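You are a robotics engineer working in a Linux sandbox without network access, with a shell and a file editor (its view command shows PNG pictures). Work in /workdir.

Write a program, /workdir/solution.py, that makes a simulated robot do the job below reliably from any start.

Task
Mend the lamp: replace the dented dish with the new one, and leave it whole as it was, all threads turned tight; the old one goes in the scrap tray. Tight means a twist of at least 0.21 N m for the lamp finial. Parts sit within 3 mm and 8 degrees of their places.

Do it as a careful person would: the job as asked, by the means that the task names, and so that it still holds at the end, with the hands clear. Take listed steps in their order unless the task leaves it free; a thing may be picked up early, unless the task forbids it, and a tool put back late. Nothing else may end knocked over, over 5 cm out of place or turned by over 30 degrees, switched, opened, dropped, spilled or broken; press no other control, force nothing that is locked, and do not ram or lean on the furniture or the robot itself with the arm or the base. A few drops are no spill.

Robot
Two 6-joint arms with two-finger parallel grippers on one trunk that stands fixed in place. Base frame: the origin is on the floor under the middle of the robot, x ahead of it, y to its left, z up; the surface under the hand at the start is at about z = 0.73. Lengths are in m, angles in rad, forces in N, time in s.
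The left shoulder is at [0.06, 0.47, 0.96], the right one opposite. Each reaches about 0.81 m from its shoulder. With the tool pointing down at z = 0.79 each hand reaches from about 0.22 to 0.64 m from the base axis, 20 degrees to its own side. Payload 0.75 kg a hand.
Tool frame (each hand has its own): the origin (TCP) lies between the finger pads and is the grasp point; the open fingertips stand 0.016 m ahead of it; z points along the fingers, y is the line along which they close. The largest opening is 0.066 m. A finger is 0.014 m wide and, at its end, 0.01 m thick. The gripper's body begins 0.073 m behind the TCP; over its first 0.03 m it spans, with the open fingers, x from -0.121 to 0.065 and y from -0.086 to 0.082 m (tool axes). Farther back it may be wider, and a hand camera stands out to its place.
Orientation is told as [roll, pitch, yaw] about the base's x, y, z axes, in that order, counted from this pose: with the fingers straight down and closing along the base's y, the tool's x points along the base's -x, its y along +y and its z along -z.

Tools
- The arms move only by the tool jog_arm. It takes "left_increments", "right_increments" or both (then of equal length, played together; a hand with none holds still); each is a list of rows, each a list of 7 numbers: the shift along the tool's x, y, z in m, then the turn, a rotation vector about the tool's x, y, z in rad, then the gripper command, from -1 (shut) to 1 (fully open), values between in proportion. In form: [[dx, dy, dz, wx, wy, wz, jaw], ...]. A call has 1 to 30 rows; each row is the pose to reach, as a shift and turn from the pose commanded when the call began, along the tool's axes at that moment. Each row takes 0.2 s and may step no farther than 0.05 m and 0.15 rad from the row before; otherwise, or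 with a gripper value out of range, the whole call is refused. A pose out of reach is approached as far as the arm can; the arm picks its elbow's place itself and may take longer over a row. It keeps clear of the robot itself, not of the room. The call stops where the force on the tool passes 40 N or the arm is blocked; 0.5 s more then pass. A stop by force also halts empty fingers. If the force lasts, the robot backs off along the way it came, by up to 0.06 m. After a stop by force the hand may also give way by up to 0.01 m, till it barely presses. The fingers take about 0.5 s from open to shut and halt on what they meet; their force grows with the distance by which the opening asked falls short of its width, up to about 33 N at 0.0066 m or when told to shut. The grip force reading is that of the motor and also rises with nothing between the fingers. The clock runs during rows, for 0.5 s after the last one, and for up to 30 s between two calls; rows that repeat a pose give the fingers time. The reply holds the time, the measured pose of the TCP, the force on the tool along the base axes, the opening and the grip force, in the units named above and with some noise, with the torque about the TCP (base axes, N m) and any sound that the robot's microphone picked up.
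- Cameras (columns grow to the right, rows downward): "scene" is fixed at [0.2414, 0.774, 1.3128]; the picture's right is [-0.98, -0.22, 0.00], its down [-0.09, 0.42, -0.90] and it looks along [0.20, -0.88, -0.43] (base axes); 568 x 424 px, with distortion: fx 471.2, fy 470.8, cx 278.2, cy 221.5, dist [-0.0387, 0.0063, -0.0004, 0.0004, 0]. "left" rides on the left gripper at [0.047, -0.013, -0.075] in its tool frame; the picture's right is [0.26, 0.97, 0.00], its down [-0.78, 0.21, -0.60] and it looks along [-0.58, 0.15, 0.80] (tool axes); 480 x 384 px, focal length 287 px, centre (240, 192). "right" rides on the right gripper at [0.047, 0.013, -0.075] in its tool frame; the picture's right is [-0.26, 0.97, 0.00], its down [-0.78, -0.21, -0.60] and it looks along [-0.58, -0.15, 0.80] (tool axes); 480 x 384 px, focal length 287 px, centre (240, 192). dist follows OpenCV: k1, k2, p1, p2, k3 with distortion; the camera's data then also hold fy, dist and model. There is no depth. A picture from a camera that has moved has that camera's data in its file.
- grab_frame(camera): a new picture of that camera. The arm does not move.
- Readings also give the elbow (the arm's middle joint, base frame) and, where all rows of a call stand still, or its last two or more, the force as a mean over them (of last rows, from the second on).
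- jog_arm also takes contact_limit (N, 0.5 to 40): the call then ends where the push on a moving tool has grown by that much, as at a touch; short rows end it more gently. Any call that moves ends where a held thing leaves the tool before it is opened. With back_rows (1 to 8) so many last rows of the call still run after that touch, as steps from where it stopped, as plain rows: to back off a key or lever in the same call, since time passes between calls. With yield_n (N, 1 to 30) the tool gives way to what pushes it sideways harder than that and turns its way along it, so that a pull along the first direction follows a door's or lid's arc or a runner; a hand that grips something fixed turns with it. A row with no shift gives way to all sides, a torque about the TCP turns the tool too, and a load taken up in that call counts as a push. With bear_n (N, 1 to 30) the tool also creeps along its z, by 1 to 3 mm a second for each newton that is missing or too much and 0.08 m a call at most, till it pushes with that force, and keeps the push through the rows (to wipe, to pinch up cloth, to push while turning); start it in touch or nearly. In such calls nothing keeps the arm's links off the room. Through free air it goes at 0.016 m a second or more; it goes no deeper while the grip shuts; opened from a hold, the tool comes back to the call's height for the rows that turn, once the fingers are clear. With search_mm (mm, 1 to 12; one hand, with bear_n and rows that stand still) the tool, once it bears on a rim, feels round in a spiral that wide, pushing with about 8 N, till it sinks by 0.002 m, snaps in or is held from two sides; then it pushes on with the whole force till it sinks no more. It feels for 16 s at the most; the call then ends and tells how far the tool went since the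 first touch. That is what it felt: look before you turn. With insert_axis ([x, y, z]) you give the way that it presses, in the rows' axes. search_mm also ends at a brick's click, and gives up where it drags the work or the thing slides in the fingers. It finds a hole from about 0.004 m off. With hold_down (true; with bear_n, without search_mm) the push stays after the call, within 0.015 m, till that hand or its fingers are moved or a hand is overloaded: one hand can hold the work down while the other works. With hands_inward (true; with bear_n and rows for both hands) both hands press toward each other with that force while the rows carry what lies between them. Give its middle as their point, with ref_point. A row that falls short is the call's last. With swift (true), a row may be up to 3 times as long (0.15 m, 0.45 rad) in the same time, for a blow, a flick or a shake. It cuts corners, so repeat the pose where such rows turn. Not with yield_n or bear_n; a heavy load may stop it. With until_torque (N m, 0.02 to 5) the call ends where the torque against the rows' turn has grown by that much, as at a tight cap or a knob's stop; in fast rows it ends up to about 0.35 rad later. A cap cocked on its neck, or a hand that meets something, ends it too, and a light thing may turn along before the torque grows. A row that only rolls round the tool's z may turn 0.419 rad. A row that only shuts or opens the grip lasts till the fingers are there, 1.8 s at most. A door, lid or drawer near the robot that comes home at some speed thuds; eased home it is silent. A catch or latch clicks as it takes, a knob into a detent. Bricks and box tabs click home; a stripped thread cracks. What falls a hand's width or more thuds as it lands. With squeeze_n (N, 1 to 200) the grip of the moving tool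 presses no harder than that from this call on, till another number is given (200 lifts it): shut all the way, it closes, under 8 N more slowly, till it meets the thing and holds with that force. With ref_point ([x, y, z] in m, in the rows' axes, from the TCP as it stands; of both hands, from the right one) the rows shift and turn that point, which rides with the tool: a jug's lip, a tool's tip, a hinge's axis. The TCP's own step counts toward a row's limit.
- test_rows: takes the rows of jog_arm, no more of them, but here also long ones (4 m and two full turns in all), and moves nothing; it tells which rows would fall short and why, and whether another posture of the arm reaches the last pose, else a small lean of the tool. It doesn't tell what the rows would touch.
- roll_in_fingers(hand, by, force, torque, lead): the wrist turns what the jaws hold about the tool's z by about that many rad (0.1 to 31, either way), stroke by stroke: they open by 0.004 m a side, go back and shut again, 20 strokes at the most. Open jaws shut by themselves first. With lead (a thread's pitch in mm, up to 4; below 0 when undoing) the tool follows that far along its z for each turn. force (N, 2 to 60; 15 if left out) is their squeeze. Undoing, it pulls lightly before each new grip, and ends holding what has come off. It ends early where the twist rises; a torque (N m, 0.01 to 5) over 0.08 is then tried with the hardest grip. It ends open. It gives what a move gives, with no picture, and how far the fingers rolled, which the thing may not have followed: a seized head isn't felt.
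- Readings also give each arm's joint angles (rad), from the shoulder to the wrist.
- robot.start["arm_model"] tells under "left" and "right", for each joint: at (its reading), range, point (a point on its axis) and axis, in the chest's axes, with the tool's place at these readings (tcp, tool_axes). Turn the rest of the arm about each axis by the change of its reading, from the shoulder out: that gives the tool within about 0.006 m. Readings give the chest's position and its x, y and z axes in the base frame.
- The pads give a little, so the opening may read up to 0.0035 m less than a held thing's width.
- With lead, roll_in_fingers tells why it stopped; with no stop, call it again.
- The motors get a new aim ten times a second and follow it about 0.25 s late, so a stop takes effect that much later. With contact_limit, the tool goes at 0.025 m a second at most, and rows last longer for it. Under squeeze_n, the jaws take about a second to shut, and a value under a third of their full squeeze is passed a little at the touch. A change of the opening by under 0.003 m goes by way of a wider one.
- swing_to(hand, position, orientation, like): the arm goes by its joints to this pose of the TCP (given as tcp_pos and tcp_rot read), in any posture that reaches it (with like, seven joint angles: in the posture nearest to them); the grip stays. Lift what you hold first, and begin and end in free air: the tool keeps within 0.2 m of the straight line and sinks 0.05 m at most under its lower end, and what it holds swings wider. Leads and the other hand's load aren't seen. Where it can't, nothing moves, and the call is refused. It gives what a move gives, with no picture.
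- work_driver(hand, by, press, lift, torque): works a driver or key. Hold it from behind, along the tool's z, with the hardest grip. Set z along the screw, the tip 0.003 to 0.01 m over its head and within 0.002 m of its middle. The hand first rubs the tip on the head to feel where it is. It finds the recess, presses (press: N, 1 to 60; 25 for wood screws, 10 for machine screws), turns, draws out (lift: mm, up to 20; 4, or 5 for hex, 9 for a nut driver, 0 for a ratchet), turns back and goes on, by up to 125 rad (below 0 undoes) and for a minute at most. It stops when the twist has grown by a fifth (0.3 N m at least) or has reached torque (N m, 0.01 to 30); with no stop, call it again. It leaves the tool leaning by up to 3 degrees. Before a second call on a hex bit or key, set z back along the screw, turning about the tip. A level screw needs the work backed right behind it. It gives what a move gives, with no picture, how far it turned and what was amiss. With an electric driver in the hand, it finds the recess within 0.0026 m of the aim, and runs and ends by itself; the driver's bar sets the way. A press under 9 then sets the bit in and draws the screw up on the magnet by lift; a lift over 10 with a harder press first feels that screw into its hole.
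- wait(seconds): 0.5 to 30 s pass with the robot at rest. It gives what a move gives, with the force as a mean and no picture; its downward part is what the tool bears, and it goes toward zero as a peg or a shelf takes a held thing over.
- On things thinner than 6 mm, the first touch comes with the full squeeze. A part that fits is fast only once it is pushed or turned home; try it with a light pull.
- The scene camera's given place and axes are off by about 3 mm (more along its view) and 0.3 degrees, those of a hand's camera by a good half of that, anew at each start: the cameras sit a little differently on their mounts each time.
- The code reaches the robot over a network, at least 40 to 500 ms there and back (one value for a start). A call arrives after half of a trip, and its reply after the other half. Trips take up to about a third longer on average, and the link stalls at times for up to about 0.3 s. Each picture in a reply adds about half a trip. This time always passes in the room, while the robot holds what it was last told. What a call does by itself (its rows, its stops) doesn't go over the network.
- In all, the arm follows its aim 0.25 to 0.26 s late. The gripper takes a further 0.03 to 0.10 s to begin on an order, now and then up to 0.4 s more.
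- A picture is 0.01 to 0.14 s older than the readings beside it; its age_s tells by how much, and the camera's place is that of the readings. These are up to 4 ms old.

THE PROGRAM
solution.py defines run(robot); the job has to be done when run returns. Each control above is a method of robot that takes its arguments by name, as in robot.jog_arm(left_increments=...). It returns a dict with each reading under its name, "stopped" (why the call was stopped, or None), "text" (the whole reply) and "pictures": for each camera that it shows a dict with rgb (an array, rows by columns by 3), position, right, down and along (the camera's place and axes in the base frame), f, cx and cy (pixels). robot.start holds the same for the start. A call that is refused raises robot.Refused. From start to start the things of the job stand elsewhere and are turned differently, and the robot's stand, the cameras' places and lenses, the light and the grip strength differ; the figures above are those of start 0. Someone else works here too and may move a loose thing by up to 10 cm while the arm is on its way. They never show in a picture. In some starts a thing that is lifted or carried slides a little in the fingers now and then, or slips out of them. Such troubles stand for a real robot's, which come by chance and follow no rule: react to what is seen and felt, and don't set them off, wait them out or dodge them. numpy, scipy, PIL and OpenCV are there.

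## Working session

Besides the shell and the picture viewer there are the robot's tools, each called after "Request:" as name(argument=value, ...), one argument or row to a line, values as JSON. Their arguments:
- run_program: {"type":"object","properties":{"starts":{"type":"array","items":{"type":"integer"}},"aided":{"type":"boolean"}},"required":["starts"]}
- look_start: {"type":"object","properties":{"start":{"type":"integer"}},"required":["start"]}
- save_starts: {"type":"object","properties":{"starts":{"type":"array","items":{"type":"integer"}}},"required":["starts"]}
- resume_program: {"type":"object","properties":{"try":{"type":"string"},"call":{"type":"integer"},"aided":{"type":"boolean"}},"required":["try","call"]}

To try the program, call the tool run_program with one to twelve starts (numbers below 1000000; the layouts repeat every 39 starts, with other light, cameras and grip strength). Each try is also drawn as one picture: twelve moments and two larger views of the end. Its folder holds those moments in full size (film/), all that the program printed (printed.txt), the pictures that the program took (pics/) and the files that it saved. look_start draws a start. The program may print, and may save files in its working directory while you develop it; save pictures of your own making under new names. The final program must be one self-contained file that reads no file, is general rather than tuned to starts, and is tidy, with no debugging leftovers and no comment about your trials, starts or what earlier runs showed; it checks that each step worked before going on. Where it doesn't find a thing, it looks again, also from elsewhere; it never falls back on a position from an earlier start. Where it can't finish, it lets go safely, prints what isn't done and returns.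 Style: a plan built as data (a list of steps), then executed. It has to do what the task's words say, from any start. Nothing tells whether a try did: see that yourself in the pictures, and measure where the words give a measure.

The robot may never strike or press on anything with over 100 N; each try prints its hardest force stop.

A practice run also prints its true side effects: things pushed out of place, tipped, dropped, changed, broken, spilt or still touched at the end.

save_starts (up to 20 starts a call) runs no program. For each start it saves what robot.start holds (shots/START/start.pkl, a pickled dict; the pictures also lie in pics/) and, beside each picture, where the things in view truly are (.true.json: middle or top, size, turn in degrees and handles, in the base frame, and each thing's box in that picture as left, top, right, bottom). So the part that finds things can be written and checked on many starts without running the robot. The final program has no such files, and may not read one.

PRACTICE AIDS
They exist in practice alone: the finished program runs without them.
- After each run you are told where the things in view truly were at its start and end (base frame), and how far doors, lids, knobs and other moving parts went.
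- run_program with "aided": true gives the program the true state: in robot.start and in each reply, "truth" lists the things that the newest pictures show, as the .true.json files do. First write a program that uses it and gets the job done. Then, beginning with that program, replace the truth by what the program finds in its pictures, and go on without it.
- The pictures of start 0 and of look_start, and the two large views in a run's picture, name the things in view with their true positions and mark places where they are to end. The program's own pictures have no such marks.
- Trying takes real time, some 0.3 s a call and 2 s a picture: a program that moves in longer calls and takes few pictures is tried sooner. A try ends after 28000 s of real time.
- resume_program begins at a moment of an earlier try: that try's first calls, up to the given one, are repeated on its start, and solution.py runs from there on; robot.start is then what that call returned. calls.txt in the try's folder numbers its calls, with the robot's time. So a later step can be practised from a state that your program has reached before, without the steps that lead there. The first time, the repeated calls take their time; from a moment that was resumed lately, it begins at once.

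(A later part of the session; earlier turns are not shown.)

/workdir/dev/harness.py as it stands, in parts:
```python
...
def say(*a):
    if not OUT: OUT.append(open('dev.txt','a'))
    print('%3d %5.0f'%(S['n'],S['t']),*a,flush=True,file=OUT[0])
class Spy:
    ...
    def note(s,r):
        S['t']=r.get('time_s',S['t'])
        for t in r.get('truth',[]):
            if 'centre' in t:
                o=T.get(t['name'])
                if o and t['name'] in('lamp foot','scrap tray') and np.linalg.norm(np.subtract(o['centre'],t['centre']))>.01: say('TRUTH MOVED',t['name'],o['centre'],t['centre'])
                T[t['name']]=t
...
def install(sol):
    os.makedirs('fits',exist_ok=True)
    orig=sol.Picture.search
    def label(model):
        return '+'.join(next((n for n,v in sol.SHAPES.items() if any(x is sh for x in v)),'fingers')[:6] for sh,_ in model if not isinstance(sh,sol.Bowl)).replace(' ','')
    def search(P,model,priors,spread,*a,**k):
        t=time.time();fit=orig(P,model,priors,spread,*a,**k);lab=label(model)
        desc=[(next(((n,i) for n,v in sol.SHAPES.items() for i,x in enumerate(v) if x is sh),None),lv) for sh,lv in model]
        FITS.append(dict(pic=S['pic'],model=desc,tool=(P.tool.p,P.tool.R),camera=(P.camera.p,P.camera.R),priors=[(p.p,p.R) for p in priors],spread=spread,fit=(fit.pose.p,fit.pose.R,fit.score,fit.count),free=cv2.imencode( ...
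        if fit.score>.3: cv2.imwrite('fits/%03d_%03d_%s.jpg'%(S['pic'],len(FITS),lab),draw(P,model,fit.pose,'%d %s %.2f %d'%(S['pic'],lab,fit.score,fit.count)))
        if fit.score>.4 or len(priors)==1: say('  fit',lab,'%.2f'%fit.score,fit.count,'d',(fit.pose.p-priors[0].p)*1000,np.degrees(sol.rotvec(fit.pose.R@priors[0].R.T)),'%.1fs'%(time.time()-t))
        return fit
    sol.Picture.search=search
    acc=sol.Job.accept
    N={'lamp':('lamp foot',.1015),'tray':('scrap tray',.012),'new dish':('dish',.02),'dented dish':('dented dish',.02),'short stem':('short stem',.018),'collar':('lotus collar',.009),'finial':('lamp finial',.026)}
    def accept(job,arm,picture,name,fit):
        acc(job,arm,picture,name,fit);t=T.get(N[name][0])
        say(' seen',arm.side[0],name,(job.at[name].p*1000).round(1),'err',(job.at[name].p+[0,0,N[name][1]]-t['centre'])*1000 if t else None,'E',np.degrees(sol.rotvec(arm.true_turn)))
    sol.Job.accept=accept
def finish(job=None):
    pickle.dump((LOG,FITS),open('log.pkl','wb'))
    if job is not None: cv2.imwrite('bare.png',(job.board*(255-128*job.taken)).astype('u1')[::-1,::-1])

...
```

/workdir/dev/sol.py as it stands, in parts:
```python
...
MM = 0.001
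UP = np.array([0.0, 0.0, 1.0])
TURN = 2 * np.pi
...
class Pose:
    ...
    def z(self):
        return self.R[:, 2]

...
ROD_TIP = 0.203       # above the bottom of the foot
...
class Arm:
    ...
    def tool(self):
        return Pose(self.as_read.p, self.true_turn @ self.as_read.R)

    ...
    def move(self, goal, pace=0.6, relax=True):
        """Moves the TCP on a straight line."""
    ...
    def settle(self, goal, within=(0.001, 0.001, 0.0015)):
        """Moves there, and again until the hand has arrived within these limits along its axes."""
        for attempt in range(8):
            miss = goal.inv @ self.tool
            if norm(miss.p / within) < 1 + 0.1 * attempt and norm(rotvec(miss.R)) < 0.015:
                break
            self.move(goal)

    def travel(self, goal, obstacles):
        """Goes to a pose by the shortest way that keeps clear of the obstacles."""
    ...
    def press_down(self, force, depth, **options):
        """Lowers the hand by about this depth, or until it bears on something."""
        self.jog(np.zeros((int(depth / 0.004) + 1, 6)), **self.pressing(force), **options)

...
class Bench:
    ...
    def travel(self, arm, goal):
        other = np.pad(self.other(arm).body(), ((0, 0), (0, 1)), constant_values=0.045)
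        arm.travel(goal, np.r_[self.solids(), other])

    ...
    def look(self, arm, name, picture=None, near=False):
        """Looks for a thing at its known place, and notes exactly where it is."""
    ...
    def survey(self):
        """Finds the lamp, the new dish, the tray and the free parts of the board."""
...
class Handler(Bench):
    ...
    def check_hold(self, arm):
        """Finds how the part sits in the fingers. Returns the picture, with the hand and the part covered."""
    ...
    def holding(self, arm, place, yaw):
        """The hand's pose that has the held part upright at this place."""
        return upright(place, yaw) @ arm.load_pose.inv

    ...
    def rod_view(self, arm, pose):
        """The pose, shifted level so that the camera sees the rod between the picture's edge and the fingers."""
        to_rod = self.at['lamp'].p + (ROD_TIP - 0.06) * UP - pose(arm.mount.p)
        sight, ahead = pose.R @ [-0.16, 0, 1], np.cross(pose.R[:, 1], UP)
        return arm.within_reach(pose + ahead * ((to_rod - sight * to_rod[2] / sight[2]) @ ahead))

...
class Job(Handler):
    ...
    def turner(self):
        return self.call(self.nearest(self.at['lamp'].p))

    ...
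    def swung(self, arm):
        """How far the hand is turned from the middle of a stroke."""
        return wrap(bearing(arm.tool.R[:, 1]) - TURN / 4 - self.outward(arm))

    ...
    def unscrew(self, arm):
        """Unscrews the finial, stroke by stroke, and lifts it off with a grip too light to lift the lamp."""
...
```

```bash
cd /workdir; for d in runs/027*; do echo $d; grep ' X offset\|STOP\|TEXT' $d/dev.txt | cut -c11-330; done
```

```text
runs/027_start41
X offset [-0.  0.] above [-1 -1 47] t1 foot 306,100,-93 t0 z971.7 F-1 | press [ 0 -2 46] t1 foot 306,100,-93 t0 z970.3 F2 | press [ 0  0 41] t0 foot 306,98,-93 t0 z965.6 F2 | turned [ 0  0 41] t0 foot 306,98,-93 t0 z965.3 F10 | open [ 0  0 41] t0 foot 306,98,-93 t0 z965.4 F-2 |
X offset [ 0. -0.] above [ 0 -1 48] t1 foot 306,98,-93 t0 z975.1 F0 | press [ 0 -2 46] t1 foot 306,98,-93 t0 z973.3 F2 | press [ 0 -2 43] t1 foot 306,98,-93 t0 z969.2 F2 | turned [ 1  0 41] t0 foot 306,96,-92 t0 z967.2 F8 | open [ 1  0 41] t0 foot 306,96,-92 t0 z967.3 F-1 |
TEXT ['heard: thud']
X offset [-0.2 -1.5] above [ 0 -2 47] t0 foot 306,96,-92 t0 z973.5 F-1 | press [ 0 -3 45] t0 foot 306,96,-92 t0 z972.6 F2 | press [ 0 -3 43] t0 foot 306,96,-92 t0 z969.4 F4 | turned [-3 -5 42] t1 foot 306,96,-92 t0 z969.3 F1 | open [-117 -136 -175] t100 foot 306,96,-92 t0 z969.0 F3 |
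runs/027_start48
X offset [-0. -0.] above [ 0 -1 46] t1 foot 364,-143,-51 t0 z974.8 F0 | press [ 0 -1 45] t1 foot 364,-143,-51 t0 z973.5 F2 | press [-1  0 41] t0 foot 364,-143,-51 t0 z969.1 F2 | turned [ 0  0 41] t0 foot 364,-143,-51 t0 z968.8 F-2 | open [ 0  0 41] t0 foot 364,-143,-51 t0 z968.8 F0 |
X offset [-0.  0.] above [ 0 -2 47] t1 foot 364,-143,-51 t0 z974.9 F-1 | press [ 0 -1 46] t0 foot 364,-143,-51 t0 z973.3 F1 | press [ 0  0 42] t1 foot 364,-144,-51 t0 z970.4 F2 | turned [ 0  0 41] t0 foot 364,-144,-51 t0 z968.5 F4 | open [ 0  0 41] t0 foot 364,-144,-51 t0 z968.5 F1 |
X offset [ 1.4 -0.4] above [ 0 -2 47] t1 foot 364,-144,-51 t0 z976.4 F1 | press [ 1 -1 46] t0 foot 364,-144,-51 t0 z974.5 F2 | press [ 0 -1 42] t2 foot 364,-144,-51 t0 z971.1 F3 | turned [-1  0 41] t0 foot 364,-144,-52 t0 z969.4 F4 | open [-1  0 41] t0 foot 364,-144,-52 t0 z969.4 F0 |
TEXT ['heard: thud']
X offset [ 2.5 -0.3] above [ 2 -1 47] t1 foot 364,-144,-51 t0 z975.6 F-0 | press [ 3 -1 46] t1 foot 364,-144,-51 t0 z974.7 F3 | press [ 3 -1 43] t1 foot 364,-144,-51 t0 z971.7 F3 | turned [ 4 -1 42] t0 foot 364,-144,-51 t0 z970.9 F1 | open [ 158  -12 -175] t100 foot 364,-144,-51 t0 z970.7 F1 |
runs/027_start49
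X offset [ 0. -0.] above [ 0  1 45] t0 foot 401,-87,-59 t0 z967.8 F-2 | press [ 0  0 41] t0 foot 401,-87,-59 t0 z964.1 F5 | press [ 0  0 41] t0 foot 401,-87,-59 t0 z964.1 F4 | turned [ 0  0 41] t0 foot 401,-87,-59 t0 z963.8 F2 | open [ 0  0 41] t0 foot 401,-87,-59 t0 z963.8 F2 |
X offset [ 0. -0.] above [ 2  2 47] t1 foot 401,-87,-59 t0 z971.4 F-1 | press [ 2  2 44] t1 foot 401,-87,-59 t0 z969.8 F3 | press [ 0  0 41] t0 foot 401,-86,-59 t0 z965.7 F9 | turned [ 0  0 41] t0 foot 401,-86,-59 t0 z965.4 F-2 | open [ 0  0 41] t0 foot 401,-86,-59 t0 z965.2 F2 |
X offset [-1.2 -0.9] above [ 0  0 47] t1 foot 401,-86,-59 t0 z972.9 F-3 | press [ 0  1 44] t0 foot 401,-86,-59 t0 z970.1 F3 | press [ 0  0 41] t0 foot 401,-86,-59 t0 z967.0 F9 | turned [ 0  0 41] t0 foot 401,-86,-59 t0 z966.7 F1 | open [ 0  0 41] t0 foot 401,-86,-59 t0 z966.8 F2 |
X offset [-2.2 -1.2] above [-1  2 46] t0 foot 401,-86,-59 t0 z971.3 F-2 | press [ 0 -1 42] t1 foot 401,-86,-59 t0 z967.6 F2 | press [ 1 -1 41] t0 foot 401,-86,-59 t0 z965.7 F7 | turned [ 1 -1 41] t0 foot 401,-86,-59 t0 z965.5 F6 | open [ 1 -1 41] t0 foot 401,-86,-59 t0 z965.5 F0 |
X offset [ 1.7 -3. ] above [ 3 -2 48] t0 foot 401,-86,-58 t0 z972.9 F-3 | press [ 3 -2 46] t0 foot 401,-86,-58 t0 z970.3 F3 | press [ 3 -1 42] t0 foot 401,-86,-58 t0 z967.2 F7 | turned [ 4 -2 43] t1 foot 401,-86,-58 t0 z967.2 F7 | open [14 -6 39] t24 foot 401,-86,-59 t0 z967.1 F1 |
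STOP stopped in row 5 (right hand): the held thing left the tool; the commanded pose is now the measured one
runs/027_start53
X offset [ 0. -0.] above [-1  0 46] t1 foot 351,-182,-51 t0 z972.8 F-2 | press [ 0  1 46] t0 foot 351,-182,-51 t0 z972.8 F2 | press [ 0  1 42] t0 foot 351,-182,-51 t0 z969.4 F2 | turned [ 0  0 41] t0 foot 351,-182,-51 t0 z967.3 F9 | open [ 0  0 41] t0 foot 351,-182,-51 t0 z967.1 F0 |
X offset [0. 0.] above [-1 -1 47] t1 foot 351,-182,-51 t0 z973.5 F-0 | press [-1  0 46] t0 foot 351,-182,-51 t0 z972.4 F2 | press [-1  0 43] t0 foot 351,-182,-51 t0 z969.9 F2 | turned [ 0  0 41] t0 foot 351,-182,-51 t0 z966.9 F11 | open [ 0  0 41] t0 foot 351,-182,-51 t0 z969.9 F-1 |
X offset [-0.4  1.4] above [-1  1 47] t1 foot 349,-183,-49 t0 z973.6 F-0 | press [-1  2 45] t0 foot 349,-183,-49 t0 z971.7 F1 | press [ 0  0 42] t1 foot 349,-183,-49 t0 z968.6 F2 | turned [ 0 -1 41] t0 foot 349,-183,-49 t0 z967.2 F3 | open [ 0 -1 41] t0 foot 349,-183,-49 t0 z967.1 F1 |
X offset [-1.8  1.8] above [-3  2 46] t1 foot 349,-183,-49 t0 z973.9 F-2 | press [-2  3 46] t0 foot 349,-183,-49 t0 z973.6 F2 | press [-2  2 43] t0 foot 349,-183,-49 t0 z970.4 F3 | turned [-1  3 43] t1 foot 349,-183,-49 t0 z970.0 F2 | open [-9 21 38] t40 foot 349,-183,-49 t0 z969.6 F2 |
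X offset [-2.6 -2.3] above [-4 -3 46] t1 foot 349,-183,-49 t0 z968.4 F0 | press [-4 -2 44] t1 foot 349,-183,-49 t0 z966.2 F0 | press [-4 -2 42] t1 foot 349,-183,-49 t0 z964.4 F6 | turned [-13  10  38] t26 foot 349,-183,-49 t0 z964.3 F10 | open [-17   0  38] t22 foot 349,-183,-49 t0 z964.1 F-1 |
TEXT ['heard: thud']
X offset [4.3 1.3] above [ 2  0 47] t1 foot 349,-183,-49 t0 z967.2 F-1 | press [ 3  1 47] t1 foot 349,-183,-49 t0 z967.2 F0 | press [ 3  1 43] t1 foot 349,-183,-49 t0 z963.9 F2 | turned [-7 14 39] t22 foot 349,-183,-49 t0 z962.4 F8 | open [ -56   89 -161] t0 foot 349,-183,-49 t0 z962.3 F1 |
runs/027_start59
X offset [-0. -0.] above [ 0  1 49] t1 foot 427,-114,-49 t0 z974.2 F-4 | press [ 1  2 47] t0 foot 427,-114,-49 t0 z972.9 F3 | press [ 1  2 42] t0 foot 427,-114,-49 t0 z967.8 F4 | turned [ 0  1 41] t0 foot 428,-112,-48 t0 z966.4 F0 | open [ 0  1 41] t0 foot 428,-112,-48 t0 z966.4 F-3 |
X offset [-0. -0.] above [-1  1 48] t0 foot 428,-112,-48 t0 z976.7 F-4 | press [ 1  2 48] t1 foot 428,-112,-48 t0 z976.2 F2 | press [ 1  2 42] t1 foot 428,-112,-48 t0 z970.6 F4 | turned [ 0  0 41] t0 foot 429,-112,-49 t0 z969.0 F5 | open [ 0  0 41] t0 foot 429,-112,-49 t0 z968.6 F2 |
X offset [-0.6 -1.4] above [-1 -1 45] t1 foot 429,-112,-49 t0 z972.1 F-3 | press [ 0  0 43] t1 foot 429,-112,-49 t0 z970.9 F2 | press [ 0  0 41] t0 foot 429,-112,-49 t0 z968.3 F10 | turned [ 0  0 41] t0 foot 429,-112,-49 t0 z968.0 F11 | open [ 0  0 41] t0 foot 429,-112,-49 t0 z968.1 F-3 |
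TEXT ['heard: thud']
X offset [1.3 2.1] above [ 1  3 46] t0 foot 429,-112,-49 t0 z973.7 F-2 | press [ 2  4 43] t0 foot 429,-112,-49 t0 z970.8 F2 | press [ 2  4 42] t0 foot 429,-112,-49 t0 z969.9 F7 | turned [ 5  2 42] t0 foot 429,-112,-49 t0 z969.7 F8 | open [ 114   93 -163] t21 foot 429,-112,-49 t0 z969.6 F-0 |
runs/027_start62
X offset [0. 0.] above [-1 -1 47] t1 foot 342,-67,-137 t0 z972.7 F-2 | press [-1  0 44] t1 foot 342,-67,-137 t0 z969.8 F1 | press [ 0  0 41] t0 foot 342,-67,-137 t0 z966.7 F7 | turned [ 0  0 41] t0 foot 342,-67,-137 t0 z966.2 F7 | open [ 0  0 41] t0 foot 342,-67,-137 t0 z966.7 F-3 |
X offset [0. 0.] above [-1 -1 49] t0 foot 342,-67,-136 t0 z975.1 F-4 | press [ 0  0 47] t0 foot 342,-67,-136 t0 z973.7 F3 | press [ 0  0 42] t0 foot 342,-67,-136 t0 z968.7 F1 | turned [ 0  0 41] t0 foot 342,-67,-136 t0 z967.0 F5 | open [ 0  0 41] t0 foot 342,-67,-136 t0 z966.9 F-0 |
X offset [-0.4  1.4] above [-2  1 47] t1 foot 342,-67,-136 t0 z973.3 F-2 | press [-2  1 46] t1 foot 342,-67,-136 t0 z971.7 F2 | press [ 0  0 41] t0 foot 342,-67,-136 t0 z967.1 F4 | turned [ 0  0 41] t0 foot 342,-67,-136 t0 z966.7 F4 | open [ 0  0 41] t0 foot 342,-67,-136 t0 z966.7 F-0 |
X offset [ 1.5 -2. ] above [ 1 -3 49] t1 foot 342,-67,-136 t0 z975.3 F0 | press [ 2 -2 47] t1 foot 342,-67,-136 t0 z973.9 F2 | press [ 2 -2 43] t1 foot 342,-67,-136 t0 z969.0 F2 | turned [-1  1 41] t0 foot 342,-67,-137 t0 z966.5 F2 | open [-1  1 41] t0 foot 342,-67,-137 t0 z966.5 F1 |
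X offset [2.4 2.5] above [ 1  1 48] t0 foot 343,-67,-137 t0 z974.2 F-2 | press [ 1  1 45] t0 foot 343,-67,-137 t0 z971.8 F1 | press [ 1  1 42] t0 foot 343,-67,-137 t0 z968.4 F8 | turned [ 0  0 41] t0 foot 344,-66,-137 t0 z967.1 F3 | open [ 0  0 41] t0 foot 344,-66,-137 t0 z966.3 F2 |
X offset [-1.3  4.3] above [-4  4 46] t0 foot 344,-66,-136 t0 z971.1 F2 | press [-4  3 42] t0 foot 344,-66,-136 t0 z967.6 F6 | press [-4  3 42] t0 foot 344,-66,-136 t0 z967.6 F5 | turned [-1  4 43] t1 foot 344,-66,-136 t0 z967.8 F3 | open [-4 14 39] t24 foot 344,-66,-136 t0 z965.7 F3 |
TEXT ['heard: thud']
X offset [-5.1 -2.1] above [-8 -4 44] t1 foot 344,-66,-136 t0 z972.3 F-1 | press [-8 -4 42] t1 foot 344,-66,-136 t0 z970.8 F7 | press [-8 -4 43] t1 foot 344,-66,-136 t0 z970.9 F2 | turned [-29   8  33] t31 foot 344,-66,-137 t0 z967.2 F1 | open [-150   23 -159] t50 foot 344,-66,-137 t0 z967.2 F2 |
```

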